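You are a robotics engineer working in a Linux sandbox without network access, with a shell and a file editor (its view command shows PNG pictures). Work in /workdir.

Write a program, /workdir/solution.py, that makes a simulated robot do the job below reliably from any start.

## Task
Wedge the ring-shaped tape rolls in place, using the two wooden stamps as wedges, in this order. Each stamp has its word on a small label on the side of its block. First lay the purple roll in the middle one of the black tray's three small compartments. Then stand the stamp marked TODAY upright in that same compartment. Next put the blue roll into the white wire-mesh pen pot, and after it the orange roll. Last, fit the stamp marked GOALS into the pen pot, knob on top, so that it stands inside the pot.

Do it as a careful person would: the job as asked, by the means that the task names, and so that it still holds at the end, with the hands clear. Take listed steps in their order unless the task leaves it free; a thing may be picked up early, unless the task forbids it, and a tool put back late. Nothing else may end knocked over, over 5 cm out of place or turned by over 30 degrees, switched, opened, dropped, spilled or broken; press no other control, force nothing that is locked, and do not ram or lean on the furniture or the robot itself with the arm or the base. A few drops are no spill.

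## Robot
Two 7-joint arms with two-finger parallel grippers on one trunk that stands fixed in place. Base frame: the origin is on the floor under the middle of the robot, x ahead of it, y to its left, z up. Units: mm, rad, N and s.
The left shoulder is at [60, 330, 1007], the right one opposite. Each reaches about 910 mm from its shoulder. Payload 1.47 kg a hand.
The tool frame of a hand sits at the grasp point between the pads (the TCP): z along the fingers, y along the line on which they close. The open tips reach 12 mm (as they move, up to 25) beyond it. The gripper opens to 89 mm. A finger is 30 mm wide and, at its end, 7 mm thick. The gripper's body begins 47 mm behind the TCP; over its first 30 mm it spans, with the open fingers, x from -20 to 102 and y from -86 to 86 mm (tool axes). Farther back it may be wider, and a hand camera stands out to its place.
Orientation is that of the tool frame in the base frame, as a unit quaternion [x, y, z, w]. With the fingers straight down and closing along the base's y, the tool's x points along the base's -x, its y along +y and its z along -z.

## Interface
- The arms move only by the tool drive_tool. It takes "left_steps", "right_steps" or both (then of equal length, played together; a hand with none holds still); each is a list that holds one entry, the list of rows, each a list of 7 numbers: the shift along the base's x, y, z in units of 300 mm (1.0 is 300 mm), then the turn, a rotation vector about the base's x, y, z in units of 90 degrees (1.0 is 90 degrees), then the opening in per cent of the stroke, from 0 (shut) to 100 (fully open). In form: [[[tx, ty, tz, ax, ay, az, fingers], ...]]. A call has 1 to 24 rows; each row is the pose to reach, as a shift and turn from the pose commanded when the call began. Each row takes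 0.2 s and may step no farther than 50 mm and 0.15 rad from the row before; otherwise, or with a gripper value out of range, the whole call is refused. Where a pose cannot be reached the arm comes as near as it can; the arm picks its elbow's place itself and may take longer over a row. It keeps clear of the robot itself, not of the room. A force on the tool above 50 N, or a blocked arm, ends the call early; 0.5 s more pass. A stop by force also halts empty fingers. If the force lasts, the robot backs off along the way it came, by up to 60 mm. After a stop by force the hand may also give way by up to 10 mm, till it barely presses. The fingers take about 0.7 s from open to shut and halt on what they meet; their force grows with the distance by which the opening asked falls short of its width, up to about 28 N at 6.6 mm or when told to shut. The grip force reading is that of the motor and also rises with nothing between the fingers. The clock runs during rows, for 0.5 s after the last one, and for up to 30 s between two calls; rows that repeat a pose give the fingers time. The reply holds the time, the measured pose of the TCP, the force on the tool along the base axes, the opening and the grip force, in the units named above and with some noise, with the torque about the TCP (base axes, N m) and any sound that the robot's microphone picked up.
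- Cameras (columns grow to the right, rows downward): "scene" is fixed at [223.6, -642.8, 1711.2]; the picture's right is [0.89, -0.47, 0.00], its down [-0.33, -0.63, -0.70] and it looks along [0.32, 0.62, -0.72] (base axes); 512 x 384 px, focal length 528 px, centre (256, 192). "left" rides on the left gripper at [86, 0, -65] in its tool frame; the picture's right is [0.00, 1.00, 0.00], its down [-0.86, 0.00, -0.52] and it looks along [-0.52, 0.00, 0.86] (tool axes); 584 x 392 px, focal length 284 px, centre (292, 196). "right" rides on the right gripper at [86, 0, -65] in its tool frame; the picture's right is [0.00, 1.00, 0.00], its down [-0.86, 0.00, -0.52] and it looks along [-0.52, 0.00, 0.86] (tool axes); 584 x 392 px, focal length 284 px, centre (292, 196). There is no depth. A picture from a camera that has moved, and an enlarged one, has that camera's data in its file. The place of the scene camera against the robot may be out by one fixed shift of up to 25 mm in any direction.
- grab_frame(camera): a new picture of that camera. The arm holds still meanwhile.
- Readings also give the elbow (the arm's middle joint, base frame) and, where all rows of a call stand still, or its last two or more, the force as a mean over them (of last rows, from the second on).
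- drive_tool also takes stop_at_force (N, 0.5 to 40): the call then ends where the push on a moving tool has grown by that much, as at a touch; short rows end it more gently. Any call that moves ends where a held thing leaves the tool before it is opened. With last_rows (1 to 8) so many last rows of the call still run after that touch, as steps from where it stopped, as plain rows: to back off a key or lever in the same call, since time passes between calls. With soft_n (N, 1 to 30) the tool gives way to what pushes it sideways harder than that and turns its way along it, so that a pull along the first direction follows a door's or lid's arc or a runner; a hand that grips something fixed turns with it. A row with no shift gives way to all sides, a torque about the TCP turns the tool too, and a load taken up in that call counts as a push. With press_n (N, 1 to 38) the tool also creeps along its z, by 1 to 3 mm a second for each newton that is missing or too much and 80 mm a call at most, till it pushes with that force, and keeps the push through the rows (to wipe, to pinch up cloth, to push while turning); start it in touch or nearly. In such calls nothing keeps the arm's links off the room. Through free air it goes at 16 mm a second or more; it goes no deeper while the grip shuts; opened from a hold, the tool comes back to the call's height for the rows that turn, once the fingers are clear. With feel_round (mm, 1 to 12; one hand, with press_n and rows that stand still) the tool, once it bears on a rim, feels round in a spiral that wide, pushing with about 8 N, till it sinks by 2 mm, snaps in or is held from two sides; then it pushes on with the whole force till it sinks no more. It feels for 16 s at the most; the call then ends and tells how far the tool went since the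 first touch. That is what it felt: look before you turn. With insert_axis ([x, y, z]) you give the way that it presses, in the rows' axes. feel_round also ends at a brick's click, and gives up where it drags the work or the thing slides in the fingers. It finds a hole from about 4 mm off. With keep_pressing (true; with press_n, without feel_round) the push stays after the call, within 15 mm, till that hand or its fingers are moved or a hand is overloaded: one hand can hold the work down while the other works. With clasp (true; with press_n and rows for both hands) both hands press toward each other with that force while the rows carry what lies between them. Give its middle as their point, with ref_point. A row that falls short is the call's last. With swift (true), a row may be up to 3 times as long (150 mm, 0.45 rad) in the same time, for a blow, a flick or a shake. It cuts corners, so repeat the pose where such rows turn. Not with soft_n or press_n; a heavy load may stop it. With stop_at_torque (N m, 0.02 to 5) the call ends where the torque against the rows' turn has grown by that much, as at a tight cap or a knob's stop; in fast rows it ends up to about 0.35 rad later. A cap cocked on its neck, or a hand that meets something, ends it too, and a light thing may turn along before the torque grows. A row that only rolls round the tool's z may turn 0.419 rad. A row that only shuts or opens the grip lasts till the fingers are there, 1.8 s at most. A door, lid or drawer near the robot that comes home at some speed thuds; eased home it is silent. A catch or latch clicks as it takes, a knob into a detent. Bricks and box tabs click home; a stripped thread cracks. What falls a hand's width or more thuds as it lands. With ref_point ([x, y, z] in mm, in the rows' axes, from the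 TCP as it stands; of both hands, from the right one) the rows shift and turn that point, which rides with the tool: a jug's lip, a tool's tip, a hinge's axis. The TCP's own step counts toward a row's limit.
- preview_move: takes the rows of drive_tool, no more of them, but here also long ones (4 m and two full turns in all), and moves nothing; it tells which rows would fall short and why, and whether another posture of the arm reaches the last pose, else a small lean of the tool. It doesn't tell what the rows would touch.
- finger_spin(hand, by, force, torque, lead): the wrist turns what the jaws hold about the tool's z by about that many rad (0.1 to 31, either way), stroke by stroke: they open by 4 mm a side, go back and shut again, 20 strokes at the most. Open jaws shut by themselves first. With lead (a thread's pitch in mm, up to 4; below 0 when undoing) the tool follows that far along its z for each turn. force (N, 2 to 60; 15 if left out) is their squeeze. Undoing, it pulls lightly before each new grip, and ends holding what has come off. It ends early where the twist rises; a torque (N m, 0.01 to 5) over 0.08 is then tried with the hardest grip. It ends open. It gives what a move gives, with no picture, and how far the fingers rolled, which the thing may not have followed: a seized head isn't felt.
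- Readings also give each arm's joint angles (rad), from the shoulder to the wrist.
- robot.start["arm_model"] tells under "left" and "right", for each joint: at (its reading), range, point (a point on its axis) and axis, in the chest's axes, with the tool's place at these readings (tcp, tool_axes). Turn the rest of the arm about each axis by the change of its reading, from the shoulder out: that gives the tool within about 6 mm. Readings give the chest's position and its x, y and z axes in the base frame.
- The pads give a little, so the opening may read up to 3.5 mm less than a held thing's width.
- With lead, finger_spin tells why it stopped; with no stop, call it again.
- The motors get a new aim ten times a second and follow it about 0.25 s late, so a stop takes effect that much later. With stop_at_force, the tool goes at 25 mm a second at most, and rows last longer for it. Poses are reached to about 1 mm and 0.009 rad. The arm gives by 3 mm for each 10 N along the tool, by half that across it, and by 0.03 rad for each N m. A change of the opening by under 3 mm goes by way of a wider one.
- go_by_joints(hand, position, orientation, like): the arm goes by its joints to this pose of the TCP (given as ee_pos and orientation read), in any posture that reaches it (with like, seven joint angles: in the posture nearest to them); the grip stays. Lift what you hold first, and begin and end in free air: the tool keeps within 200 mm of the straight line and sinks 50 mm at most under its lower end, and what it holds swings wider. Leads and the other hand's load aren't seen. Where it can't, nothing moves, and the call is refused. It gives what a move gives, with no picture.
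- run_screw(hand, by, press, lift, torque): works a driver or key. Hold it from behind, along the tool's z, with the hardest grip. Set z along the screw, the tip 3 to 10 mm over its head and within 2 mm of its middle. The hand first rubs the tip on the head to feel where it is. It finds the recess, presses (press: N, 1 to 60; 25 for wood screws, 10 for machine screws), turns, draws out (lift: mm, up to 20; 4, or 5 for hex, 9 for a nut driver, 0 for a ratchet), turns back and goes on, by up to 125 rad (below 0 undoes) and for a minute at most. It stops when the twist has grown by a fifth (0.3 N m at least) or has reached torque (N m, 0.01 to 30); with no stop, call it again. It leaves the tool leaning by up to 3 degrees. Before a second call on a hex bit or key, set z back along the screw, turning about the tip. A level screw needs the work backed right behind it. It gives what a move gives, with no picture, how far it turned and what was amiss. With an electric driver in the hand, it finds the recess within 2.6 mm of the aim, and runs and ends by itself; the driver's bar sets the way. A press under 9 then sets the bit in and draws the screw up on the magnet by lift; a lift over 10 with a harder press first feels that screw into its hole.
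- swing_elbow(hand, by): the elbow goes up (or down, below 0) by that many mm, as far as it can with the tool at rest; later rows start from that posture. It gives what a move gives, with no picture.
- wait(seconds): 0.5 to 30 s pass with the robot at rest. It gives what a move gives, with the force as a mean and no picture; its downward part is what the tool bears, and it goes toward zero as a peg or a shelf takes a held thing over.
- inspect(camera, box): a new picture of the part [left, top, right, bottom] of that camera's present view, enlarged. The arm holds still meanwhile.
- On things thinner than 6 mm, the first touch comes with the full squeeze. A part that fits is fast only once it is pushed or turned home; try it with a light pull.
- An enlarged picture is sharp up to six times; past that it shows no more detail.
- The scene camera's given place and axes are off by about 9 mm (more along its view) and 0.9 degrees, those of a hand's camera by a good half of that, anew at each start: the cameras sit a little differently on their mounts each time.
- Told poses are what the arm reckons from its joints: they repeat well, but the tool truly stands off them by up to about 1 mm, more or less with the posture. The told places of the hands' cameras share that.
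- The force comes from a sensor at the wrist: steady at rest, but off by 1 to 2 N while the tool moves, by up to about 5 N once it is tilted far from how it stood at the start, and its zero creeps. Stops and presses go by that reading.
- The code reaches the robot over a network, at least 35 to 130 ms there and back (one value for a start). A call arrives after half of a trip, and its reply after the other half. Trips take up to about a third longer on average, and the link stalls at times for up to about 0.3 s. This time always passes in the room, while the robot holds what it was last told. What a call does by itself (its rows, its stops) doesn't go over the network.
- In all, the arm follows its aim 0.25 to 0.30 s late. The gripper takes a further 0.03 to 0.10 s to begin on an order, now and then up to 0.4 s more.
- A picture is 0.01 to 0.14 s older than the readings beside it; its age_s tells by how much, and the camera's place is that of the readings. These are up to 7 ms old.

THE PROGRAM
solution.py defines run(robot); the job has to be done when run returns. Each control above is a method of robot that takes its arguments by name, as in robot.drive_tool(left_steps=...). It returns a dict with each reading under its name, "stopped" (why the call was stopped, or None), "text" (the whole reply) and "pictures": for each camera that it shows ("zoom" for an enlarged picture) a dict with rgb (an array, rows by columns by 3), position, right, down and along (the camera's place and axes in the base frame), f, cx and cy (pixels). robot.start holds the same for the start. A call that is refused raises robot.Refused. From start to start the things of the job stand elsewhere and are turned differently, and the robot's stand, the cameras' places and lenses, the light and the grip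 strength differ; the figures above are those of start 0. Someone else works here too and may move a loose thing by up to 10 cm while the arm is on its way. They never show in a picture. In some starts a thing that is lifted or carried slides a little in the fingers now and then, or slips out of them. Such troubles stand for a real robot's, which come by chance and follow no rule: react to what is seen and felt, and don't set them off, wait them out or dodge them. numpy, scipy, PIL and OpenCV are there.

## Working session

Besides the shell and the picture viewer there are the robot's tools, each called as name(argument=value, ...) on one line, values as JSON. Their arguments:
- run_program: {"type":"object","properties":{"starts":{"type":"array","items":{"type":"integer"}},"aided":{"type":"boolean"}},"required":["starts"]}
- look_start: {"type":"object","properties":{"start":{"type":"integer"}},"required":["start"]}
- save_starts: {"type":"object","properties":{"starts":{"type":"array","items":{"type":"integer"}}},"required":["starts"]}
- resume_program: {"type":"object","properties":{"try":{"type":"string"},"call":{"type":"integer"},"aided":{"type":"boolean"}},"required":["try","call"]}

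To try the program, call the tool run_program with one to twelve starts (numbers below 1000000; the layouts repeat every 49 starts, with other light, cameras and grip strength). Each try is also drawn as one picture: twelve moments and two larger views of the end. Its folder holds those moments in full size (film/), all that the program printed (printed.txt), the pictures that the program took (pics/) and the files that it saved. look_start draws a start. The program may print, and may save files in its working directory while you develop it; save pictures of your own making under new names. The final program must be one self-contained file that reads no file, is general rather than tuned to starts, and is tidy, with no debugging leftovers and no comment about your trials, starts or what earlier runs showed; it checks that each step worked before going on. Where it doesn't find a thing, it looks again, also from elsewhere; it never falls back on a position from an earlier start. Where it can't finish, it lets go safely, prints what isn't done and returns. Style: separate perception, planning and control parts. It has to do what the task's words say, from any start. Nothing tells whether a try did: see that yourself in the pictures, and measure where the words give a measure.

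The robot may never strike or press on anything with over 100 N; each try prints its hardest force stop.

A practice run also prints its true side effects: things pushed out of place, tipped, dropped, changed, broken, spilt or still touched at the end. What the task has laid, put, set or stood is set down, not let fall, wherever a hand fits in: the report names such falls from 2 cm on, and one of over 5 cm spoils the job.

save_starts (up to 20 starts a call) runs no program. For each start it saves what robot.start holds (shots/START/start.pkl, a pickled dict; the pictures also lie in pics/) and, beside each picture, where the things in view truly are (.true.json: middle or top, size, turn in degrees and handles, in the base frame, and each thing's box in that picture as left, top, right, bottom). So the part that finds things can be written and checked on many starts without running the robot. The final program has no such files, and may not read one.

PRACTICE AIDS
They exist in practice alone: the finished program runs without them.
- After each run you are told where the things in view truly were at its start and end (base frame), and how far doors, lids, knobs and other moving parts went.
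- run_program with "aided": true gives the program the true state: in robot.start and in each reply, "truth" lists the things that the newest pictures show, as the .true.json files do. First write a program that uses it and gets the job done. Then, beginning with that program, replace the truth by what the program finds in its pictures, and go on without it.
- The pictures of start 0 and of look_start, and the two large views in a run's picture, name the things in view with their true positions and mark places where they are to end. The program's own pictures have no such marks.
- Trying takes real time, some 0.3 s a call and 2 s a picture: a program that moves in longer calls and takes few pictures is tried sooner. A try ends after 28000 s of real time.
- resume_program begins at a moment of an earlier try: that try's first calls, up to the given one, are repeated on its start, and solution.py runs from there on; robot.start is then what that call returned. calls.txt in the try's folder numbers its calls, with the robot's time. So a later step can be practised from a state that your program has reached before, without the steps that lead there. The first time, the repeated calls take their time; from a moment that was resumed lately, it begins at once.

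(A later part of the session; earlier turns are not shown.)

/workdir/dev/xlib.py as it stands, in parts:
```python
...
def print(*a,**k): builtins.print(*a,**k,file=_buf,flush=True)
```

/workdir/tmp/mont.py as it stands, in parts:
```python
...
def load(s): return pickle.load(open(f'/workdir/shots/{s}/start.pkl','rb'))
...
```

```bash
cd /workdir && cat dev/p6_control.py
```

```text
# ======================================================================================
# Control: one arm
# ======================================================================================

class Trouble(Exception):
    """Something went otherwise than planned; a new look and a new plan may mend it."""


class Hopeless(Exception):
    """The job can't be finished."""


class Arm:
    """One arm with its gripper, its camera and what it holds."""

    def __init__(self, robot, hand):
        self.robot, self.hand = robot, hand
        self.model = ArmModel(robot.start, hand)
        self.order = FULL_OPENING                    # the opening last asked for
        self.held, self.load = None, None            # name of the held thing; the thing in the tool frame
        self.parked = False
        self.note(robot.start)
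        self.camera = Camera(robot.start["pictures"][hand], self.pose)

    def note(self, reply):
        axes = Rotation.from_quat(reply[self.hand + "_orientation"]).as_matrix()
        self.pose = pose(reply[self.hand + "_ee_pos"], axes)
        self.opening = float(reply[self.hand + "_grip_width"])
        if self.held and self.is_empty():
            raise Trouble(f"the {self.held} thing slipped out")
        return reply

    def is_empty(self):
        return self.opening < 5.0

    def carried(self):
        return [self.held] if self.held else []

    def points(self):
        """Points on the hand and its load, in the tool frame."""
        return np.vstack([hand_points(self.opening)] + (self.load.solids() if self.held else []))

    def grips(self, shape):
        return -4.0 < self.opening - shape.width < 3.0

    def is_at(self, target, slack=2.5):
        twist = twist_between(self.pose, target)
        return np.linalg.norm(twist[:3]) + 60.0 * np.linalg.norm(twist[3:]) < slack

    def look(self):
        picture = self.robot.grab_frame(camera=self.hand)["pictures"][self.hand]
        return View(picture, self.camera, self.pose, self.opening)

    def look_closely(self, pixel, zoom):
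        half = self.camera.size / zoom / 2
        middle = np.clip(pixel, half, self.camera.size - half)
        box = [int(round(value)) for value in (*(middle - half), *(middle + half))]
        picture = self.robot.inspect(camera=self.hand, box=box)["pictures"]["zoom"]
        return View(picture, self.camera, self.pose, self.opening)

    def rows_through(self, waypoints, stride):
        """Poses along the waypoints, from the present one on, each within one row of the last."""
        rows = [self.pose]
        for waypoint in waypoints:
            start, twist = rows[-1], twist_between(rows[-1], waypoint)
            count = max(np.linalg.norm(twist[:3]) / stride, np.linalg.norm(twist[3:]) / 0.12)
            if count > 0.02 or waypoint is waypoints[-1]:
                count = max(int(np.ceil(count)), 1)
                rows += [moved(start, twist * (index + 1) / count) for index in range(count)]
        return rows[1:]

    def drive(self, poses, **options):
        twists = [twist_between(self.pose, row) / np.repeat([300.0, np.pi / 2], 3) for row in poses]
        rows = [[*map(float, twist), min(100.0, 100.0 * self.order / FULL_OPENING)] for twist in twists]
        self.parked = False
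        return self.note(self.robot.drive_tool(**{self.hand + "_steps": [rows]}, **options))

    def follow(self, waypoints, stride=40.0, **options):
        """Move through the waypoints; tell whether the last one was reached without a stop."""
        rows = self.rows_through(list(waypoints), stride)
        for first in range(0, len(rows), 23):
            part = rows[first:first + 23]
            if self.drive(part, **options)["stopped"] or not self.is_at(part[-1], 5.0):
                return False
        return True

    def feel_toward(self, target, stride=4.0):
        """Move slowly to a pose; tell whether it was reached without meeting anything."""
        for _ in range(4):
            before = self.pose
            if self.follow([target], stride, stop_at_force=3.0):
                return True
            if self.is_at(before, 2.0):
                break
        return False

    def jump(self, target):
        """Go to a pose through free air, into the posture that the plans reckon with."""
        angles = self.model.solve(target[None])[0][0]
        quaternion = Rotation.from_matrix(target[:3, :3]).as_quat()
        self.parked = False
        try:
            self.note(self.robot.go_by_joints(hand=self.hand, position=target[:3, 3].tolist(),
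                                              orientation=quaternion.tolist(), like=angles.tolist()))
        except self.robot.Refused:
            return False
        return self.is_at(target, 8.0)

    def set_opening(self, opening):
        self.order = opening
        self.drive([self.pose] * 2)

    def mirrored(self, position, yaw, lean):
        """A pose that is given for the left hand, for this hand."""
        side = 1.0 if self.hand == "left" else -1.0
        return pose(np.multiply(position, (1.0, side, 1.0)), hand_axes(side * yaw, lean))


# ======================================================================================
# Control: looking, taking and setting down
# ======================================================================================

# Position, yaw and lean of the left hand; the right hand's are their mirror images.
PARKING = ((270, 470, 1080), 30, 0)
SURVEYS = ((((450, 450, 1040), 0, 30), ((700, 400, 1080), 0, 40), ((700, 60, 1080), -20, 40),
            ((470, 60, 1040), -20, 30), ((500, 100, 1040), -100, 5), ((520, 330, 1040), 90, 5)),
           (((330, 520, 1040), 40, 25), ((600, 560, 1060), 20, 35), ((640, 230, 1060), -10, 45),
            ((380, 200, 1040), -20, 25)))


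class Worker:
    """The skills of the robot.  One arm works at a time, while the other is parked."""

    def __init__(self, robot):
        self.arms = [Arm(robot, hand) for hand in HANDS]
        self.scene = Scene()

    def park(self, arm):
        if not arm.parked:
            place = arm.mirrored(*PARKING)
            if self.scene.desk and arm.pose[2, 3] < 1030.0:
                self.move(arm, place)
            else:
                arm.jump(place)
            arm.parked = True

    def travel(self, arm, target):
        """Bring an arm to a pose over everything on the desk."""
        for other in self.arms:
            if other is not arm:
                self.park(other)
        self.move(arm, target)

    def move(self, arm, target):
        for attempt in range(3):
            route = plan_route(self.scene, arm.model, arm.pose, target, arm.points(), arm.carried())
            if arm.follow(route):
                return
            overhead = arm.model.within_reach(shifted(arm.pose, UP * max(1030.0 - arm.pose[2, 3], 0.0))[None])[0]
            arm.follow([overhead])
            arm.jump(arm.model.within_reach(shifted(target, UP * max(1030.0 - target[2, 3], 0.0))[None])[0])
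        raise Trouble("the arm does not get there")

    def survey(self, stations):
        views = []
        for arm in self.arms:
            self.park(arm)
        for arm in self.arms[::-1]:
            for station in stations:
                arm.jump(arm.mirrored(*station))
                views.append(arm.look())
            self.park(arm)
        return views

    def explore(self):
        """Find everything, from more places if need be."""
        views = []
        for stations in SURVEYS:
            views += self.survey(stations)
            self.scene.take_in(views)
            if not self.scene.missing():
                return
        raise Hopeless("not found: " + ", ".join(self.scene.missing()))

    def look(self, arm):
        """A view from where the arm is; it also tells how a held thing now lies in the fingers."""
        view = arm.look()
        if arm.held:
            thing = self.scene.things[arm.held]
            thing.pose = fit_held(Thing(thing.kind, view.tool @ arm.load.pose), view)
            arm.load.pose = inverse(view.tool) @ thing.pose
            for solid in thing.solids():
                view.hide(solid)
        return view

    def viewpoint(self, point, directions, ranges, ignoring=()):
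        """The cost, arm and tool pose of the best view of a point; an arm that holds something keeps the work."""
        options = []
        for arm in [arm for arm in self.arms if arm.held] or self.arms:
            cost, tool = plan_viewpoint(self.scene, arm, point, directions, ranges, ignoring)
            options.append((cost + 0.5 * arm.parked, arm, tool))
        return min(options, key=lambda option: option[0])

    def view_from(self, point, directions, ranges, ignoring=()):
        """A list with a view of the point from one of these directions, empty if none is in reach."""
        cost, arm, tool = self.viewpoint(point, directions, ranges, ignoring)
        if not np.isfinite(cost):
            return []
        self.travel(arm, tool)
        return [self.look(arm)]

    def recover(self, name, places=()):
        """Find a thing that is not where it was thought to be: near by at first, then all over the desk."""
        for place in [self.scene.things[name].middle, *places]:
            place, views = np.array([*place[:2], self.scene.desk.height]), []
            for azimuth in (180.0, 60.0, -60.0):
                directions = sight_lines(azimuth + np.array([0, -40, 40, -90, 90]), (70, 82, 55))
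                views += self.view_from(place, directions, (300.0, 250.0), list(self.scene.things))
                if len(views) > 1 and self.scene.search(name, views, square_around(place, 170.0)):
                    return
        if not any(arm.held for arm in self.arms):
            for stations in SURVEYS:
                if self.scene.search(name, self.survey(stations), DESK_AREA):
                    return
        raise Hopeless(f"lost sight of the {name} thing")

    def read_stamps(self):
        """Settle which stamp is which by reading a label."""
        for elevations in ((45, 35, 55), (30, 62)):
            sides = list(itertools.product(sorted(self.scene.unread), (-1, 1)))
            while sides:
                options = [(*self.label_viewpoint(name, side, elevations), name, side) for name, side in sides]
                cost, arm, tool, name, side = min(options, key=lambda option: option[0])
                sides.remove((name, side))
                if not np.isfinite(cost):
                    break
                self.travel(arm, tool)
                view = self.look(arm)
                if not self.scene.track(name, [view]):
                    self.recover(name)
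                    raise Trouble("a stamp was not in its place")
                frame = label_frame(self.scene.things[name], side)
                if (view.eye - frame[:3, 3]) @ frame[:3, 1] < 0:
                    word = read_label(arm.look_closely(view.project(frame[:3, 3]), 5.0), frame)
                    if word:
                        return self.scene.name_stamp(name, word)
        raise Trouble("no label could be read")

    def label_viewpoint(self, name, side, elevations):
        frame = label_frame(self.scene.things[name], side)
        directions = sight_lines(heading(-frame[:, 1]) + np.array([0, -22, 22, -44, 44]), elevations)
        return self.viewpoint(frame[:3, 3], directions, (200.0, 280.0), [name])

    def take(self, arm, name, tool):
        """Grip a thing at this tool pose, following it if it turns out to lie a little elsewhere."""
        thing = self.scene.things[name]
        planned, lift = thing.pose, UP * approach_lift(thing)
        arm.order = thing.shape.width + APPROACH_PLAY
        self.travel(arm, shifted(tool, lift))
        for _ in range(3):
            before = thing.middle
            if not self.scene.track(name, [self.look(arm)]):
                self.recover(name)
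                raise Trouble(f"the {name} thing was not in its place")
            if distance(thing.pose, planned) > 8.0:
                raise Trouble(f"the {name} thing was moved")
            tool = shifted(tool, thing.middle - before)
            if arm.is_at(shifted(tool, lift)):
                break
            arm.follow([shifted(tool, lift)], 10.0)
        if arm.feel_toward(tool, 5.0):
            arm.set_opening(0.0)
        if arm.order > 0.0 or not arm.grips(thing.shape):
            arm.set_opening(thing.shape.width + APPROACH_PLAY)
            arm.follow([shifted(tool, lift)], 10.0)
            raise Trouble(f"the grip on the {name} thing failed")
        arm.held, arm.load = name, Thing(thing.kind, inverse(arm.pose) @ upright_in(thing, arm.pose))
        arm.load.pose[1, 3] -= arm.load.middle[1]
        arm.follow([shifted(tool, lift)], 12.0)
        self.look(arm)

    def line_up(self, arm, goal):
        """Hold the thing just above its goal, as checked by eye; return its target pose there."""
        choice, looked, seen_from_aside = None, False, False
        for _ in range(8):
            grasp = inverse(arm.load.pose)
            (costs,), targets = placing_costs(self.scene, arm, arm.held, goal, grasp[None])
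            if not np.isfinite(costs).any():
                return None
            if choice is None or costs[choice] > costs.min() + 1.5:
                choice = costs.argmin()
            entry = goal.entry(targets[choice]) @ grasp
            if looked and arm.is_at(entry, 4.0):
                return targets[choice]
            if arm.is_at(entry, 10.0):
                arm.follow([entry], 5.0)
            else:
                self.travel(arm, entry)
            view = self.look(arm)
            looked = not goal.container or self.scene.track(goal.container, [view]) or seen_from_aside
            if not looked:
                self.recover(goal.container)
                seen_from_aside = True
        return None

    def lower(self, arm, goal, target):
        """Lower the held thing to its target; tell whether it got there."""
        tool, entry = target @ inverse(arm.load.pose), arm.pose
        arrived = all(arm.feel_toward(stage, 3.0) for stage in plan_way_in(arm, goal, target))
        if arrived and not goal.by_touch:
            arrived = arm.feel_toward(tool, 3.0)
        elif arrived:
            if arm.feel_toward(shifted(tool, UP * 4.0)):
                shove = goal.shove(target)
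                if shove.any() and arm.feel_toward(shifted(tool, UP * 2.0), 2.0):
                    arm.feel_toward(shifted(tool, UP * 2.0 + shove), 2.0)
                arm.feel_toward(shifted(tool, [*(arm.pose - tool)[:2, 3], -3.5]), 1.2)
            arrived = arm.pose[2, 3] - tool[2, 3] < goal.leeway
        if not arrived:
            arm.follow([shifted(arm.pose, UP * (entry[2, 3] - arm.pose[2, 3]))], 8.0)
        return arrived

    def let_go(self, arm):
        """Open the fingers a little and rise clear of the thing."""
        thing = self.scene.things[arm.held]
        thing.pose, arm.held = arm.pose @ arm.load.pose, None
        arm.set_opening(thing.shape.width + RELEASE_PLAY)
        arm.follow(arm.model.within_reach(shifted(arm.pose, UP * 50.0)[None]), 6.0)
        arm.order = FULL_OPENING

    def set_down(self, arm, goal):
        """Bring the held thing to its goal and let go; tell whether that was done."""
        for _ in range(3):
            target = self.line_up(arm, goal)
            if target is None:
                break
            if self.lower(arm, goal, target):
                self.let_go(arm)
                return True
        return False

    def put_aside(self, arm):
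        """Set the held thing down on a free spot of the desk."""
        for spot in free_spots(self.scene, [arm], arm.held, 3):
            if self.set_down(arm, OnDesk(self.scene, spot)):
                return
        raise Hopeless("there is no place to set the thing down")

    def free_hands(self):
        """Set down whatever is still held, and find whatever has slipped out."""
        for arm in self.arms:
            if arm.held and arm.is_empty():
                name, arm.held, arm.order = arm.held, None, 60.0
                last_seen = self.scene.things[name].middle
                self.scene.things[name].pose = arm.pose @ arm.load.pose
                self.recover(name, [last_seen])
            elif arm.held:
                self.put_aside(arm)


def upright_in(thing, tool):
    """Of the poses that a thing can be said to have, one whose top is turned to the hand."""
    guises = guises_of(thing)
    return guises[np.argmin(guises[:, :3, 2] @ tool[:3, 2] - 1e-3 * guises[:, :3, 0] @ tool[:3, 0])]


# ======================================================================================
# Control: the job
# ======================================================================================

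STEPS = (("purple", RollInCell, "lay the purple roll in the tray's middle small compartment"),
         ("TODAY", StampInCell, "stand the TODAY stamp in that compartment"),
         ("blue", RollInPot, "put the blue roll into the pen pot"),
         ("orange", RollInPot, "put the orange roll into the pen pot"),
         ("GOALS", StampInPot, "fit the GOALS stamp into the pen pot"))


class Job(Worker):
    """The steps of the job, each checked by eye and tried again where it failed."""

    def __init__(self, robot):
        super().__init__(robot)
        self.undone = [text for _, _, text in STEPS]

    def work(self):
        self.explore()
        for name, kind_of_goal, text in STEPS:
            self.do_step(name, kind_of_goal(self.scene))
            self.undone.remove(text)

    def do_step(self, name, goal):
        reason = ""
        for _ in range(16):
            try:
                self.free_hands()
                if not goal.is_met(self.scene.things[name]):
                    self.transfer(name, goal)
                if goal.is_met(self.scene.things[name]):
                    return self.scene.contents[goal.container].append(name)
            except Trouble as trouble:
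                reason = str(trouble)
        raise Hopeless(reason)

    def transfer(self, name, goal):
        """Take a thing to its goal or one stage nearer, and see where it has ended."""
        if name in self.scene.unread and tilt(self.scene.things[name].pose) < 30.0:
            self.read_stamps()
        plan = plan_transfer(self.scene, self.arms, name, goal)
        if plan.arm is None:
            raise Hopeless(f"the {name} thing or its place is out of reach")
        self.take(plan.arm, name, plan.tool)
        if not self.set_down(plan.arm, plan.goal):
            raise Trouble(f"the {name} thing did not go into its place")
        self.inspect(name, plan.goal)

    def inspect(self, name, goal):
        """See where a thing that was let go has come to rest."""
        thing, container = self.scene.things[name], goal.container
        floor = goal.frame()[2, 3] + (goal.pile() if isinstance(goal, RollInPot) else 0.0)
        thing.pose[2, 3] = floor if isinstance(thing.shape, Roll) else thing.pose[2, 3]
        views = []
        for azimuth in (180.0, 0.0):
            directions = sight_lines(azimuth + np.array([0, -60, 60, -120, 120]), (84, 76, 66, 55))
            views += self.view_from(thing.middle, directions, (260.0, 210.0), [name, container])
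            if container and not self.scene.track(container, views):
                continue
            if self.scene.track(name, views, LOOSE):
                thing.pose = self.scene.settled(thing).pose
                return
        self.recover(name)

    def finish(self):
        """Leave nothing in the fingers, and the hands clear of everything."""
        for arm in self.arms:
            try:
                self.free_hands()
                self.park(arm)
            except (Trouble, Hopeless) as trouble:
                print("The", arm.hand, "hand is not clear:", trouble)


def run(robot):
    job = Job(robot)
    try:
        job.work()
    except (Hopeless, Trouble, robot.Refused) as reason:
        print("Stopped:", reason)
    job.finish()
    for text in job.undone:
        print("Not done:", text)
```

```bash
cd /workdir && cat dev/z_debug.py dev/data.py tmp/ed.py tmp/sumlog.py tmp/t13.py mk.sh
```

```text
# ---------------------------------------------------------------- dev harness
import pickle as _pk, time as _tm, traceback as _tb
np.set_printoptions(precision=1, suppress=True, linewidth=200)
_D = dict(t=0.0, depth=0, views=[], job=None, truth=None, n=0)
SPY = None
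_f = open('log.txt', 'w')
def _log(*a):
    _f.write('%6.1f c%-3d %s%s\n' % (_D['t'], _D['n'], '  ' * _D['depth'], ' '.join(str(x) for x in a))); _f.flush()
def _ps(T):
    if T is None: return 'None'
    if T[2, 2] < -0.2:
        return '[%.1f %.1f %.1f y%.0f l%.0f r%.0f]' % (*T[:3, 3], heading([-T[1, 1], T[0, 1]]), np.degrees(np.arctan2(T[2, 0], -T[2, 2])), np.degrees(np.arcsin(T[2, 1])))
    return '[%.1f %.1f %.1f y%.1f t%.1f]' % (*T[:3, 3], heading(T[:, 0]), tilt(T))
def _s(x):
    if isinstance(x, np.ndarray): return _ps(x) if x.shape == (4, 4) else str(x) if x.size < 8 else 'arr%s' % (x.shape,)
    if isinstance(x, Arm): return x.hand
    if isinstance(x, Goal): return type(x).__name__
    if isinstance(x, Transfer): return 'T(%.1f %s %s %s)' % (x.cost, x.arm and x.arm.hand, _ps(x.tool), _s(x.goal))
    if isinstance(x, Thing): return x.kind + _ps(x.pose)
    if isinstance(x, (list, tuple)): return '(' + ','.join(_s(y) for y in x[:3]) + (',..%d' % len(x) if len(x) > 3 else '') + ')'
    if isinstance(x, (View, Scene)): return type(x).__name__[0]
    if isinstance(x, (float, np.floating)): return '%.2f' % x
    return str(x)[:30]
def _wrap(owner, name, enter=True, after=None):
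    fn = getattr(owner, name) if owner else globals()[name]
    def w(*a, **k):
        args = ' '.join(_s(x) for x in (a[1:] if owner in (Worker, Job, Scene) else a))
        if enter: _log('>', name, args)
        if name == 'do_step': _D['step'] = args
        if name == 'lower' and 'StampInPot' in args: _D['spy'] = SPY
        _D['depth'] += 1; c = _tm.process_time()
        try: r = fn(*a, **k)
        except (Trouble, Hopeless) as e:
            if not getattr(e, 'told', 0): _log('!!', type(e).__name__, e); e.told = 1
            raise
        finally: _D['depth'] -= 1
        c = _tm.process_time() - c
        if not enter or r is not None: _log('<' if enter else '=', name, '' if enter else args, '->', _s(r), after(r, *a) if after else '', 'cpu %.1f' % c if c > 1 and not enter else '')
        return r
    setattr(owner, name, w) if owner else globals().__setitem__(name, w)
def _truths():
    out = []
    for t in _D['truth'] or ():
        n = t['name']
        if n == 'washi tape roll' and 'centre' in t: out.append(('roll', np.array(t['centre'], float), t))
        elif n == 'rubber stamp' and 'centre' in t: out.append(('stamp', np.array(t['centre'], float), t))
        elif n == 'pen pot' and 'centre' in t: out.append(('pot', np.array(t['centre'], float), t))
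        elif n == 'tray' and 'top' in t: out.append(('tray', np.array(t['top'], float), t))
    return out
def _err(thing):
    kind = 'roll' if isinstance(thing.shape, Roll) else thing.kind
    p = apply(thing.pose, Tray.CELL if kind == 'tray' else UP * 39 if kind == 'stamp' else thing.shape.middle)
    c = [(np.linalg.norm(p - q), p - q, t) for k, q, t in _truths() if k == kind]
    if not c: return ''
    _, d, t = min(c, key=lambda e: e[0])
    return 'ERR %s' % d + (' yaw %.1f' % wrapped(heading(thing.pose[:, 0]) - t['yaw'], 180.) if kind in ('tray', 'stamp') else '')
class _Robot:
    def __init__(s, r): s._r = r; s.start = r.start; s.Refused = r.Refused
    def __getattr__(s, n):
        def call(**k):
            try: o = getattr(s._r, n)(**k)
            except s.Refused as e: _log('REFUSED', n, str(e)[:200]); raise
            finally: _D['n'] += 1
            _D['t'] = o.get('time_s') or _D['t']
            if o.get('pictures'): _D['pic'] = list(o['pictures'].values())[0]; _D['truth'] = o.get('truth')
            if n in ('drive_tool', 'go_by_joints'):
                h = k.get('hand') or ('left' if 'left_steps' in k else 'right')
                T = pose(o[h + '_ee_pos'], Rotation.from_quat(o[h + '_orientation']).as_matrix())
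                odd = [l for l in o['text'].split('\n') if any(w in l.lower() for w in ('sound', 'short', 'thud', 'left the'))]
                _log('.', n[:5], h[0], len(k[h + '_steps'][0]) if n == 'drive_tool' else '', 'f' if 'stop_at_force' in k else '', _ps(T), 'w', o[h + '_grip_width'], 'F', o[h + '_wrist_force'], 'STOP ' + str(o['stopped'])[:90] if o['stopped'] else '', str(odd)[:200] if odd else '')
                if _D.get('spy') and _D['spy'] in _D['step']:
                    _D['truth'] = s._r.grab_frame(camera='scene').get('truth')
                    P = [t for t in _truths() if t[0] == 'pot']
                    if P: _log('   SPY', [(k, q.tolist(), t['yaw']) for k, q, t in _truths() if np.linalg.norm(q - P[0][1]) < 120])
            return o
        return call
_vi = View.__init__
def _view_init(self, picture, camera, tool, opening):
    _vi(self, picture, camera, tool, opening)
    j = _D['job']; arm = [a for a in j.arms if a.camera is camera][0]; self.no = len(_D['views'])
    pic = {k: v for k, v in picture.items() if k != 'rgb'}; pic['png'] = cv2.imencode('.png', np.asarray(picture['rgb']))[1]
    _D['views'].append(dict(pic=pic, hand=arm.hand, tool=tool, opening=opening, seat=camera.seat, mount=camera.mount, cast=camera.cast.copy(), held=arm.held,
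                            load=arm.load.pose.copy() if arm.held else None, things={n: t.pose.copy() for n, t in j.scene.things.items()}, truth=_D['truth'], call=_D['n']))
    _log('VIEW', self.no)
View.__init__ = _view_init
for _n in ('explore', 'recover', 'read_stamps', 'take', 'line_up', 'lower', 'let_go', 'put_aside'): _wrap(Worker, _n)
for _n in ('do_step', 'inspect', 'finish'): _wrap(Job, _n)
_wrap(Scene, 'take_in', False, lambda r, S, v: ''.join('\n            %s %s' % (n, _ps(t.pose)) for n, t in S.things.items()))
_wrap(Scene, 'track', False, lambda r, S, n, v, *a: _ps(S.things[n].pose) + ' s%.2f ' % edge_support(S.things[n].shape, S.things[n].pose, v) + _err(S.things[n]))
_wrap(Scene, 'search', False, lambda r, S, n, *a: _ps(S.things[n].pose) + ' ' + _err(S.things[n]))
_wrap(None, 'plan_transfer', False)
_wrap(None, 'fit_held', False, lambda r, t, v: '' if r is None else 's%.2f d%s %s' % (edge_support(t.shape, r, [v]), np.r_[(apply(r, t.shape.middle) - t.middle) @ v.tool[:3, :3], np.degrees(turn_between(t.pose, r) @ v.tool[:3, :3])], _err(Thing(t.kind, r))))
_wrap(None, 'read_label', False, lambda r, v, f: str(np.array([100 * cv2.matchTemplate(label_picture(v, f), word_picture(w), cv2.TM_CCOEFF_NORMED).max() for w in WORDS])))
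_ji = Job.__init__
def _job_init(self, robot): _D['job'] = self; _ji(self, robot)
Job.__init__ = _job_init
_run = run
def run(robot):
    try: _run(_Robot(robot))
    except Exception: _log(_tb.format_exc()); print(_tb.format_exc()[-600:])
    j = _D['job']
    _log('END', j.undone, ''.join('\n            %s %s' % (n, _ps(t.pose)) for n, t in j.scene.things.items()), 'cpu', _tm.process_time())
    _pk.dump(dict(views=_D['views'], desk=j.scene.desk and {k: v for k, v in j.scene.desk.__dict__.items() if k != 'grid'}), open('views.pkl', 'wb'))
import pickle,glob,sys,time,os
sys.path.insert(0,'/workdir/tmp')
import truth as _t, sheet as _s
sheet=_s.sheet; pic_of=_s.pic_of; truth=_t.truth
def load_parts(g,parts=None):
    src=''.join(open(p).read() for p in sorted(glob.glob('/workdir/dev/p[0-9]*.py')))
    open('/workdir/tmp/_all.py','w').write(src)
    exec(compile(src,'/workdir/tmp/_all.py','exec'),g)
load_parts(globals())
SV=[0,3,4,6,11,13,25,28,31,35,36,39]
def tool_of(o,h): return pose(o[h+'_ee_pos'],Rotation.from_quat(o[h+'_orientation']).as_matrix())
def survey_views(s,calib=False):
    S=pickle.load(open(f'/workdir/runs/007_start{s}/shots.pkl','rb')); st=S['start']
    C={h:Camera(st['pictures'][h],tool_of(st,h)) for h in HANDS}
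    V={h:[View(S[f'{h}{i}']['pictures'][h],C[h],tool_of(S[f'{h}{i}pose'],h),88.9) for i in range(6)] for h in HANDS}
    return V,_t.truth(s)
class Dummy:
    def __init__(s,start): s.start=start
def show(ims,names=None,cols=3,W=584,H=392): sheet(ims,names or ['']*len(ims),'/workdir/tmp/v.png',cols,W,H)
def unlog(c): return np.clip(np.exp(c)-12,0,255).astype(np.uint8)
np.set_printoptions(precision=2,suppress=True,linewidth=170)
def true_things(T):
    c=T['cell']; R=yawed(c['yaw']); L=[Thing('tray',pose(np.array(c['top'])-R@Tray.CELL,R))]
    for n in('purple','blue','orange','pot'): L.append(Thing(n,pose([*T[n]['centre'][:2],750])))
    for t in T['stamps']: L.append(Thing('stamp',pose([*t['centre'][:2],750],yawed(t['yaw']))))
    return L
def draw(view,models,k=1,crop=None,gamma=0.7):
    im=(255*(np.clip(view.colour-12,0,255)/255.)**gamma).astype(np.uint8); im=cv2.resize(im,None,fx=k,fy=k,interpolation=cv2.INTER_CUBIC)
    for shape,fr in models:
        r=shape.edges(apply(inverse(fr),view.eye)); p=view.project(apply(fr,r[:,:3])); ok=view.unblocked(p)
        for q,o in zip(p,ok):
            if abs(q).max()<3000: cv2.circle(im,tuple(np.round(((q+0.5)*k-0.5)*16).astype(int).tolist()),12,(0,255,0) if o or isinstance(shape,Fingers) else (255,0,0),-1,cv2.LINE_AA,4)
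    if crop is not None:
        c=view.project(crop[0])*k; w,h=crop[1:]; x=int(np.clip(c[0]-w/2,0,max(0,im.shape[1]-w))); y=int(np.clip(c[1]-h/2,0,max(0,im.shape[0]-h))); im=im[y:y+h,x:x+w]
    return im
def run_views(run):
    p=glob.glob(f'/workdir/runs/{run}/views.pkl')[0]; D=pickle.load(open(p,'rb')); return D['views']
def view_of(v):
    cam=Camera.__new__(Camera); cam.seat,cam.mount,cam.cast=v['seat'],v['mount'],v['cast']; cam.size=np.array([584,392])
    pic=dict(v['pic']); pic['rgb']=cv2.imdecode(pic['png'],1); return View(pic,cam,v['tool'],v['opening'])
def kind_of(n): return Scene.KINDS[n]
import re,sys
def rep(f,a,b):
    import glob
    p=glob.glob(f'/workdir/dev/{f}*.py')[0]; s=open(p).read()
    assert s.count(a)==1,(f,s.count(a),a[:80]); open(p,'w').write(s.replace(a,b))
def repdef(f,name,new):
    """replace a def/class (by its first line's start) up to the next line of the same or lower indent"""
    import glob
    p=glob.glob(f'/workdir/dev/{f}*.py')[0]; L=open(p).read().split('\n')
    I=[i for i,l in enumerate(L) if l.strip().startswith(name)]; assert len(I)==1,(f,name,len(I))
    i=I[0]; ind=len(L[i])-len(L[i].lstrip()); j=i+1
    while j<len(L) and (not L[j].strip() or len(L[j])-len(L[j].lstrip())>ind): j+=1
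    while not L[j-1].strip(): j-=1
    new=new.strip('\n')
    if not new:
        while j<len(L)-1 and not L[j].strip(): j+=1
    L[i:j]=new.split('\n') if new else []; open(p,'w').write('\n'.join(L))
import sys,re,glob
import numpy as np
for d in sorted(sum((glob.glob(f'/workdir/runs/{a}*') for a in sys.argv[1:]),[])):
    print('==',d[14:]); n=0
    for l in open(d+'/log.txt'):
        l=l.rstrip(); s=re.sub(r'\s+',' ',l); show=False
        if '!!' in l or 'recover' in l or 'put_aside' in l or 'REFUSED' in l or 'Error' in l or '-> False' in l: show=True
        if 'STOP' in l and 'as much as was asked' not in l: show=True
        m=re.search(r'ERR \[(.*?)\]( yaw (\S+))?',l)
        if m and (np.linalg.norm(np.array(m.group(1).split(),float)[:2])>2.2 or m.group(3) and abs(float(m.group(3)))>2): show=True
        m=re.search(r' s(0\.\d\d)',l)
        if m and float(m.group(1))<0.55: show=True
        m=re.search(r' d\[(.*?)\]',l)
        if m and np.abs(np.array(m.group(1).split(),float)).max()>2.0: show=True
        if 'fit_held' in l: s=re.sub(r'\[.*?\] V -> ',' ',s,count=1)
        if 'read_label' in l: s=re.sub(r' V \[.*?\]','',s,count=1)
        if show:
            n+=1
            if n<=14: print('  ',s[:170])
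    if n>14: print('   ...',n)
import sys; sys.path.insert(0,'/workdir/dev')
from data import *
def make_scene(s):
    S=Scene(); L=true_things(truth(s)); S.desk=Desk.__new__(Desk)
    if s in SV: S.desk.__dict__.update(pickle.load(open(f'tmp/scene{s}.pkl','rb'))[0])
    g=S.desk.grid=Grid(*DESK_AREA,5.); S.desk.height=750.
    if s not in SV:
        top=(g.points(0)[...,0]>min(t.middle[0] for t in L)-35)&(abs(g.points(0)[...,1])<650); S.desk.inland=5*ndimage.distance_transform_edt(top); S.desk.widened=[np.zeros(g.shape)]*6
    S.things=dict(zip(['tray','purple','blue','orange','pot','TODAY','GOALS'],L)); return S
def lean(t): return np.degrees(np.arccos(-t[2,2]))
if __name__=='__main__':
  for s in map(int,sys.argv[1:]):
    S=make_scene(s); R=Dummy(pickle.load(open(f'shots/{s}/start.pkl','rb'))); arms=[Arm(R,h) for h in HANDS]; out=[]; t0=time.time()
    for a in arms: a.pose=a.mirrored(*PARKING)
    for name,G,_ in STEPS:
        goal=G(S)
        for k in range(3):
            p=plan_transfer(S,arms,name,goal)
            if p.arm is None: out.append(name[:3]+' FAIL'); break
            th=S.things[name]; g=inverse(upright_in(th,p.tool))@p.tool
            (c,),tg=placing_costs(S,p.arm,name,p.goal,g[None]); tg=tg[c.argmin()]; c=c.min()
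            out.append(f"{name[:3]} {p.arm.hand[0]}{lean(p.tool):.0f} c{p.cost:.1f}"+(' relay' if p.goal is not goal else ' o%.0f'%abs(apply(inverse(goal.frame()),tg[:3,3])[0]) if name=='purple' else ' d%.0f'%(goal.rim()-tg[2,3]) if name in('blue',) else ''))
            th.pose=tg
            if isinstance(p.goal,RollInPot): th.pose[2,3]=750+goal.pile()
            if p.goal is goal: break
        S.contents[goal.container].append(name)
    print(s,' | '.join(out),'%.0fs'%(time.time()-t0),flush=True)
#!/bin/bash
cd /workdir; cat dev/p[0-9]*.py > solution.py; [ "$1" = d ] && cat dev/z_debug.py >> solution.py; python3 -m py_compile solution.py && wc -l solution.py
```

```bash
cd /workdir && for s in 6 12; do echo == $s; grep -v "VIEW" runs/013_start$s/log.txt | cut -c1-190 | awk '/do_step GOALS/{f=1} f' | head -70; done
```

```text
== 6
 200.5 c111 > do_step GOALS StampInPot
 200.5 c111   = plan_transfer S (left,right) GOALS StampInPot -> T(7.0 right [552.4 -446.3 828.4 y-19 l44 r-0] StampInPot)  
 200.5 c111   > take right GOALS [552.4 -446.3 828.4 y-19 l44 r-0]
 206.5 c112     . drive l 21  [270.6 470.0 1079.7 y30 l0 r0] w 88.8 F [-0.2, -0.2, 0.0]  
 210.1 c113     . drive r 12  [552.7 -446.6 873.6 y-19 l44 r0] w 46.4 F [-0.6, -0.4, -0.9]  
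 210.1 c114     = track GOALS (V) -> True [557.7 -449.1 749.3 y101.0 t0.0] s0.76 ERR [-0.3 -0.1 -0.7] yaw -0.0 
 212.9 c115     . drive r 10 f [551.3 -446.9 828.3 y-19 l44 r-0] w 46.4 F [-0.3, -0.6, -0.8]  
 214.5 c116     . drive r 2  [551.4 -447.0 828.5 y-19 l44 r-0] w 30.8 F [-0.2, -0.5, -1.1]  
 216.0 c117     . drive r 4  [550.8 -446.2 873.3 y-19 l44 r-0] w 30.8 F [-0.2, -0.4, -1.7]  
 216.0 c118     = fit_held stamp[557.1 -448.3 794.1 y101.0 t0.0] V -> [557.1 -448.3 794.1 y101.0 t0.0] s0.76 d[0. 0. 0. 0. 0. 0.] ERR [-0.9  0.7 -0.9] yaw -0.0 
 216.0 c118   > line_up right StampInPot
 219.7 c119     . drive r 23  [652.1 -312.7 973.1 y-3 l44 r-0] w 0.0 F [1.3, -0.1, -1.2] STOP stopped in row 15 (right hand): the held thing left the tool; the commanded pose is now th ['sto
 219.7 c119     !! Trouble the GOALS thing slipped out
 219.7 c119   > recover GOALS ([ 557.1 -448.3  854.9])
 222.5 c120     . drive r 9  [547.9 -313.4 923.6 y2 l50 r0] w 60.0 F [-0.5, -0.1, -1.1]  
 226.9 c122     . drive r 14  [658.8 -195.4 942.7 y-29 l20 r0] w 60.4 F [-0.5, -0.2, -0.9]  
 226.9 c123     = search GOALS (V,V) ([ 488.6 -483. ],[ 828.6 -143. ]) -> False [658.2 -312.9 893.8 y116.9 t0.4] ERR [ 86.5 204.1 167.8] yaw -23.1 
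 232.8 c124     . drive r 20  [659.9 -415.2 946.5 y-28 l-10 r-0] w 60.4 F [-0.5, -0.3, -0.1]  
 232.8 c125     = search GOALS (V,V,V) ([ 488.6 -483. ],[ 828.6 -143. ]) -> False [658.2 -312.9 893.8 y116.9 t0.4] ERR [ 86.5 204.1 167.8] yaw -23.1 
 236.3 c126     . drive r 9  [482.7 -440.7 945.0 y-13 l35 r-0] w 60.4 F [-0.1, -0.5, -1.3]  
 238.4 c128     . drive r 5  [520.4 -397.8 956.9 y-13 l20 r0] w 60.4 F [-0.2, -0.3, -0.4]  
 238.4 c129     = search GOALS (V,V) ([ 387.1 -618.3],[ 727.1 -278.3]) -> True [596.8 -488.8 763.0 y-40.5 t89.3] ERR [-0.5 -1.4 -1.5] yaw -0.5 
 238.4 c129   = plan_transfer S (left,right) GOALS StampInPot -> T(inf None None StampInPot)  cpu 1.3
 238.4 c129   !! Hopeless the GOALS thing or its place is out of reach
 238.4 c129 > finish 
 244.4 c130   . drive r 14  [270.2 -469.9 1080.1 y-30 l0 r0] w 60.4 F [-0.4, 0.1, -0.7]  
 244.4 c130 END ['fit the GOALS stamp into the pen pot'] 
            tray [727.3 -46.7 749.3 y162.0 t0.0]
            pot [657.8 273.4 749.3 y-0.0 t0.0]
            purple [732.7 30.0 753.3 y-2.8 t0.0]
            blue [657.4 273.0 752.2 y-60.2 t1.0]
            orange [656.8 273.4 766.2 y0.1 t0.8]
            TODAY [766.9 17.6 753.3 y70.5 t0.0]
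            GOALS [596.8 -488.8 763.0 y-40.5 t89.3] cpu 34.24897801
== 12
 195.1 c102 > do_step GOALS StampInPot
 195.1 c102   = plan_transfer S (left,right) GOALS StampInPot -> T(6.1 right [389.7 -589.9 816.1 y-26 l-0 r-0] OnDesk)  cpu 10.6
 195.1 c102   > take right GOALS [389.7 -589.9 816.1 y-26 l-0 r-0]
 208.9 c103     . drive l 12  [270.2 470.6 1079.8 y30 l-0 r0] w 88.7 F [0.2, 0.1, 0.5]  
 211.2 c104     . drive r 8  [389.5 -589.5 860.1 y-26 l-0 r0] w 45.5 F [0.2, -0.8, 0.1]  
 211.2 c105     = track GOALS (V) -> True [388.6 -590.9 749.6 y168.9 t0.0] s0.83 ERR [-1.4 -0.9 -0.4] yaw -0.1 
 213.7 c106     . drive r 9 f [388.7 -590.9 816.0 y-26 l-0 r0] w 45.5 F [0.2, -0.8, 0.4]  
 215.0 c107     . drive r 2  [388.8 -590.6 816.0 y-26 l-0 r0] w 30.4 F [0.6, -0.8, 0.4]  
 216.4 c108     . drive r 4  [388.6 -591.0 862.0 y-26 l0 r-0] w 30.4 F [0.7, -0.4, -0.1]  
 216.4 c109     = fit_held stamp[388.9 -591.1 795.6 y168.2 t0.2] V -> [388.9 -591.1 795.6 y168.2 t0.2] s0.80 d[0. 0. 0. 0. 0. 0.] ERR [-1.3 -0.  -0.4] yaw -0.8 
 216.4 c109   > line_up right OnDesk
 222.1 c110     . drive r 23  [580.4 -306.5 892.8 y-20 l0 r-0] w 0.0 F [0.1, -0.5, 0.9]  
 222.1 c110     !! Trouble the GOALS thing slipped out
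 222.1 c110   > recover GOALS ([ 388.6 -591.   856.4])
 225.0 c111     . drive r 10  [504.7 -307.5 945.8 y3 l35 r-0] w 60.0 F [-0.6, -0.8, 0.0]  
 227.7 c113     . drive r 4  [541.9 -273.2 957.6 y3 l20 r-0] w 60.0 F [-0.4, -0.8, 0.1]  
 227.7 c114     = search GOALS (V,V) ([ 410.4 -476.5],[ 750.4 -136.5]) -> True [577.7 -262.7 765.5 y148.4 t91.3] ERR [ 0.2 -1.5 -0.4] yaw 0.4 
 227.7 c114   = plan_transfer S (left,right) GOALS StampInPot -> T(inf None None StampInPot)  
 227.7 c114   !! Hopeless the GOALS thing or its place is out of reach
 227.7 c114 > finish 
 234.4 c115   . drive r 22  [269.8 -469.9 1080.1 y-30 l0 r0] w 60.0 F [0.1, -0.6, 0.1]  
 234.4 c115 END ['fit the GOALS stamp into the pen pot'] 
            tray [700.9 -28.3 749.6 y160.2 t0.0]
            pot [511.7 425.8 749.6 y-0.0 t0.0]
            purple [715.5 46.2 753.6 y25.4 t0.0]
            blue [511.6 426.5 749.6 y-29.9 t0.0]
            orange [511.1 427.0 766.8 y-30.0 t0.2]
            TODAY [738.1 36.0 753.6 y70.5 t0.0]
            GOALS [577.7 -262.7 765.5 y148.4 t91.3] cpu 40.960159474
```

View /workdir/runs/013_start6/film.png

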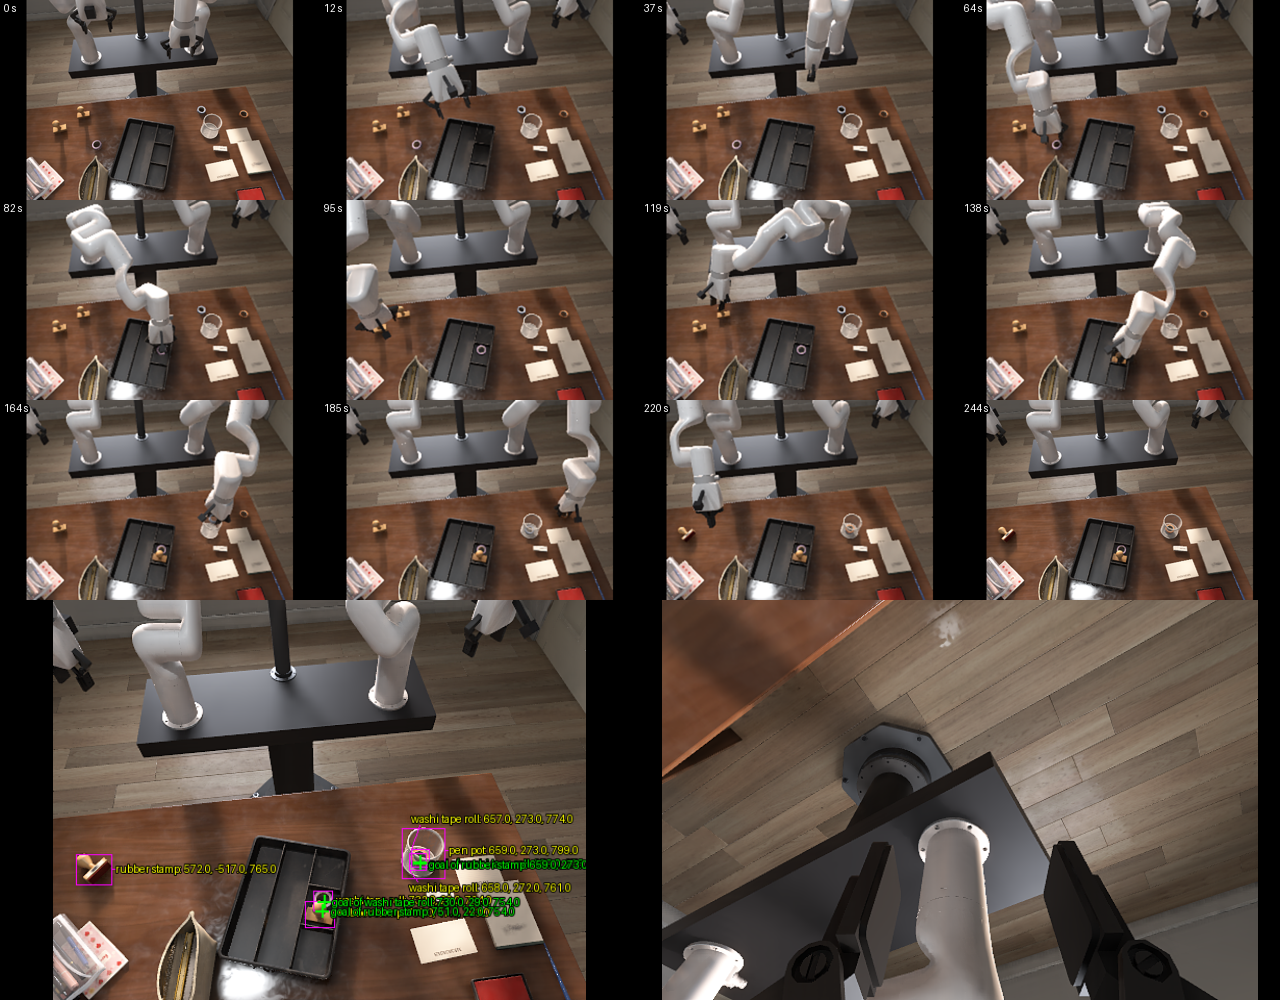

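```bash
cd /workdir && for s in 5 11; do echo == $s; grep -v "VIEW" runs/013_start$s/log.txt | cut -c1-210 | grep -B6 -A10 "REFUSED" | head -48; done; python3 - <<'E'
import pickle
s=pickle.load(open('shots/0/start.pkl','rb'))
print(s['arm_model']['left']['range'], s['arm_model']['left']['at'])
print(s['arm_model']['left']['point'], s['arm_model']['left']['axis'])
E
```

```text
== 5
 187.2 c92      . drive l 2  [491.4 434.6 779.3 y15 l28 r0] w 41.5 F [0.8, -0.4, 0.5]  
 189.1 c93      . drive l 4  [492.5 435.5 824.5 y15 l28 r-0] w 41.5 F [0.7, -0.4, 0.4]  
 189.1 c94      = fit_held orange[496.6 436.7 794.1 y14.8 t0.2] V -> [496.6 436.7 794.1 y14.8 t0.2] s0.86 d[0. 0. 0. 0. 0. 0.] ERR [-0.4  0.7 -0.9] 
 189.1 c94    > line_up left RollInPot
 193.5 c95      . drive l 23  [728.3 224.9 923.2 y-5 l28 r-0] w 41.5 F [0.9, -0.5, -0.1]  ['left hand out of reach, approached as far as the arm can: row 17 (row 17: the arm is stretched; short by 16.0 mm and 0
 194.5 c96      . drive l 3  [726.8 225.0 926.6 y-5 l28 r0] w 41.5 F [1.1, -0.5, -0.2]  ['left hand out of reach, approached as far as the arm can: row 1 (row 1: the arm is stretched; short by 31.0 mm and 0.0 r
 194.5 c96      REFUSED go_by_joints it found no way there; nothing moved
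 195.7 c98      . drive l 8  [726.5 223.5 926.7 y-5 l28 r-0] w 41.5 F [0.8, -0.4, 0.1]  ['left hand out of reach, approached as far as the arm can: row 1 (row 1: the arm is stretched; short by 27.0 mm and 0.017
 196.5 c99      . drive l 3  [725.5 223.4 934.6 y-6 l28 r0] w 41.5 F [1.0, -0.9, 0.2]  ['left hand out of reach, approached as far as the arm can: row 1 (row 1: the arm is stretched; short by 26.0 mm and 0.0 ra
 196.5 c99      REFUSED go_by_joints it found no way there; nothing moved
 197.4 c101     . drive l 8  [725.8 221.4 933.9 y-5 l28 r-0] w 41.5 F [1.0, -0.6, 0.0]  ['left hand out of reach, approached as far as the arm can: row 1 (row 1: the arm is stretched; short by 27.0 mm and 0.017
 198.2 c102     . drive l 3  [725.2 222.3 937.1 y-5 l28 r-0] w 41.5 F [1.0, -0.7, 0.2]  ['left hand out of reach, approached as far as the arm can: row 1 (row 1: the arm is stretched; short by 29.0 mm and 0.0 r
 198.2 c102     REFUSED go_by_joints it found no way there; nothing moved
 198.2 c103     !! Trouble the arm does not get there
 198.2 c103   > put_aside left
 198.2 c103     > line_up left OnDesk
 202.1 c104       . drive l 11  [496.1 379.9 806.4 y0 l28 r0] w 41.5 F [0.8, -0.5, 0.1]  
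 202.1 c105       = fit_held orange[500.3 379.8 776.0 y-0.2 t0.3] V -> [500.3 379.8 776.0 y-0.2 t0.3] s0.86 d[0. 0. 0. 0. 0. 0.] ERR [-0.7 -0.2 -1. ] 
 202.1 c105     < line_up  -> [500.0 380.0 748.9 y0.0 t0.0]  
 202.1 c105     > lower left OnDesk [500.0 380.0 748.9 y0.0 t0.0]
 203.5 c106       . drive l 3 f [495.0 379.6 800.5 y1 l28 r-0] w 41.5 F [1.1, -0.7, 0.2]  
 204.5 c107       . drive l 2 f [496.1 380.0 797.2 y0 l28 r0] w 41.5 F [0.9, -0.6, 0.0]  
 205.9 c108       . drive l 4 f [496.6 379.9 783.5 y0 l28 r-0] w 41.5 F [1.1, -0.7, 0.1]  
== 11
 304.0 c152     . drive l 2  [502.1 114.6 827.8 y-30 l52 r-0] w 30.8 F [-0.4, -0.8, 0.6]  
 305.4 c153     . drive l 4  [502.7 115.6 873.2 y-30 l52 r0] w 30.8 F [-0.8, -0.4, -0.1]  
 305.4 c154     = fit_held stamp[510.8 110.2 795.4 y120.1 t0.6] V -> [510.8 110.2 795.4 y120.1 t0.6] s0.77 d[0. 0. 0. 0. 0. 0.] ERR [-0.2 -0.4  0.4] yaw 0.1 
 305.4 c154   > line_up left StampInPot
 310.5 c155     . drive l 23  [782.4 91.0 972.6 y-19 l52 r-0] w 30.8 F [-1.0, -0.9, -0.1]  ['left hand out of reach, approached as far as the arm can: row 17 (row 17: joint 1 at its end (1 is at the shoulder); 
 311.3 c156     . drive l 2  [781.5 92.0 978.0 y-19 l52 r0] w 30.8 F [-1.3, -0.8, -0.2]  ['left hand out of reach, approached as far as the arm can: row 1 (row 1: joint 1 at its end (1 is at the shoulder); shor
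 311.3 c156     REFUSED go_by_joints it found no way there; nothing moved
 312.2 c158     . drive l 6  [782.2 92.5 977.4 y-19 l52 r-0] w 30.8 F [-1.0, -0.6, -0.4]  ['left hand out of reach, approached as far as the arm can: row 1 (row 1: joint 1 at its end (1 is at the shoulder); sho
 313.1 c159     . drive l 2  [782.6 92.9 980.9 y-19 l52 r-0] w 30.8 F [-1.1, -0.7, -0.5]  ['left hand out of reach, approached as far as the arm can: row 1 (row 1: joint 1 at its end (1 is at the shoulder); sho
 313.1 c159     REFUSED go_by_joints it found no way there; nothing moved
 314.0 c161     . drive l 6  [782.5 92.9 980.6 y-19 l52 r-0] w 30.8 F [-1.4, -0.7, -0.2]  ['left hand out of reach, approached as far as the arm can: row 1 (row 1: joint 1 at its end (1 is at the shoulder); sho
 314.8 c162     . drive l 2  [781.7 93.6 985.2 y-19 l52 r-0] w 30.8 F [-1.0, -1.0, -0.6]  ['left hand out of reach, approached as far as the arm can: row 1 (row 1: joint 1 at its end (1 is at the shoulder); sho
 314.8 c162     REFUSED go_by_joints it found no way there; nothing moved
 314.8 c163     !! Trouble the arm does not get there
 314.8 c163   > put_aside left
 314.8 c163     > line_up left OnDesk
 317.4 c164       . drive l 9  [601.0 142.7 854.2 y-15 l52 r-0] w 30.8 F [-1.2, -1.2, -0.2]  
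 317.4 c165       = fit_held stamp[610.3 140.1 776.4 y135.0 t0.3] V -> [609.5 139.9 774.8 y134.6 t2.4] s0.81 d[-3.1 -0.  -1.4 -0.5  2.2 -0.1] ERR [ 0.  -0.3 -2.2] yaw -1.4 
 319.9 c166       . drive l 17  [604.9 140.7 856.4 y28 l50 r-0] w 30.8 F [-2.2, -1.9, -0.5]  ['left hand out of reach, approached as far as the arm can: row 9 (row 9: joint 1, 6 at its end (1 is at the shoulder
 321.7 c167       . drive l 5  [604.7 141.9 1018.6 y28 l51 r-0] w 0.0 F [-2.8, -2.2, 0.5] STOP stopped in row 5 (left hand): the held thing left the tool; the commanded pose is now the  ['stopped in row 5 (left
 321.7 c167       !! Trouble the GOALS thing slipped out
 321.7 c167   > recover GOALS ([607.2 141.1 835.6])
 325.9 c168     . drive l 16  [518.1 147.1 877.0 y-19 l50 r0] w 60.0 F [-1.0, -0.7, 0.2]  
[[-3.05433, 3.05433], [-2.02458, 2.05949], [-3.05433, 3.05433], [-0.05236, 3.15905], [-3.05433, 3.05433], [-1.65806, 3.10669], [-3.05433, 3.05433]] [0.74124, -0.43337, -0.1576, 2.09178, -0.06632, 1.47917, -2.53771]
[[60.0, 330.0, 0.0], [60.0, 330.0, 0.0], [-30.8, 413.1, 265.9], [9.5, 387.4, 287.7], [299.0, 193.8, 333.2], [299.0, 193.8, 333.2], [361.5, 150.7, 236.2]] [[0.0, 0.0, -1.0], [0.6753, 0.7376, 0.0], [0.3098, -0.2836, -0.9075], [0.5618, 0.8246, -0.0659], [-0.8195, 0.5657, 0.0919], [0.5681, 0.823, 0.0001], [0.0003, -0.0003, 1.0]]
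```

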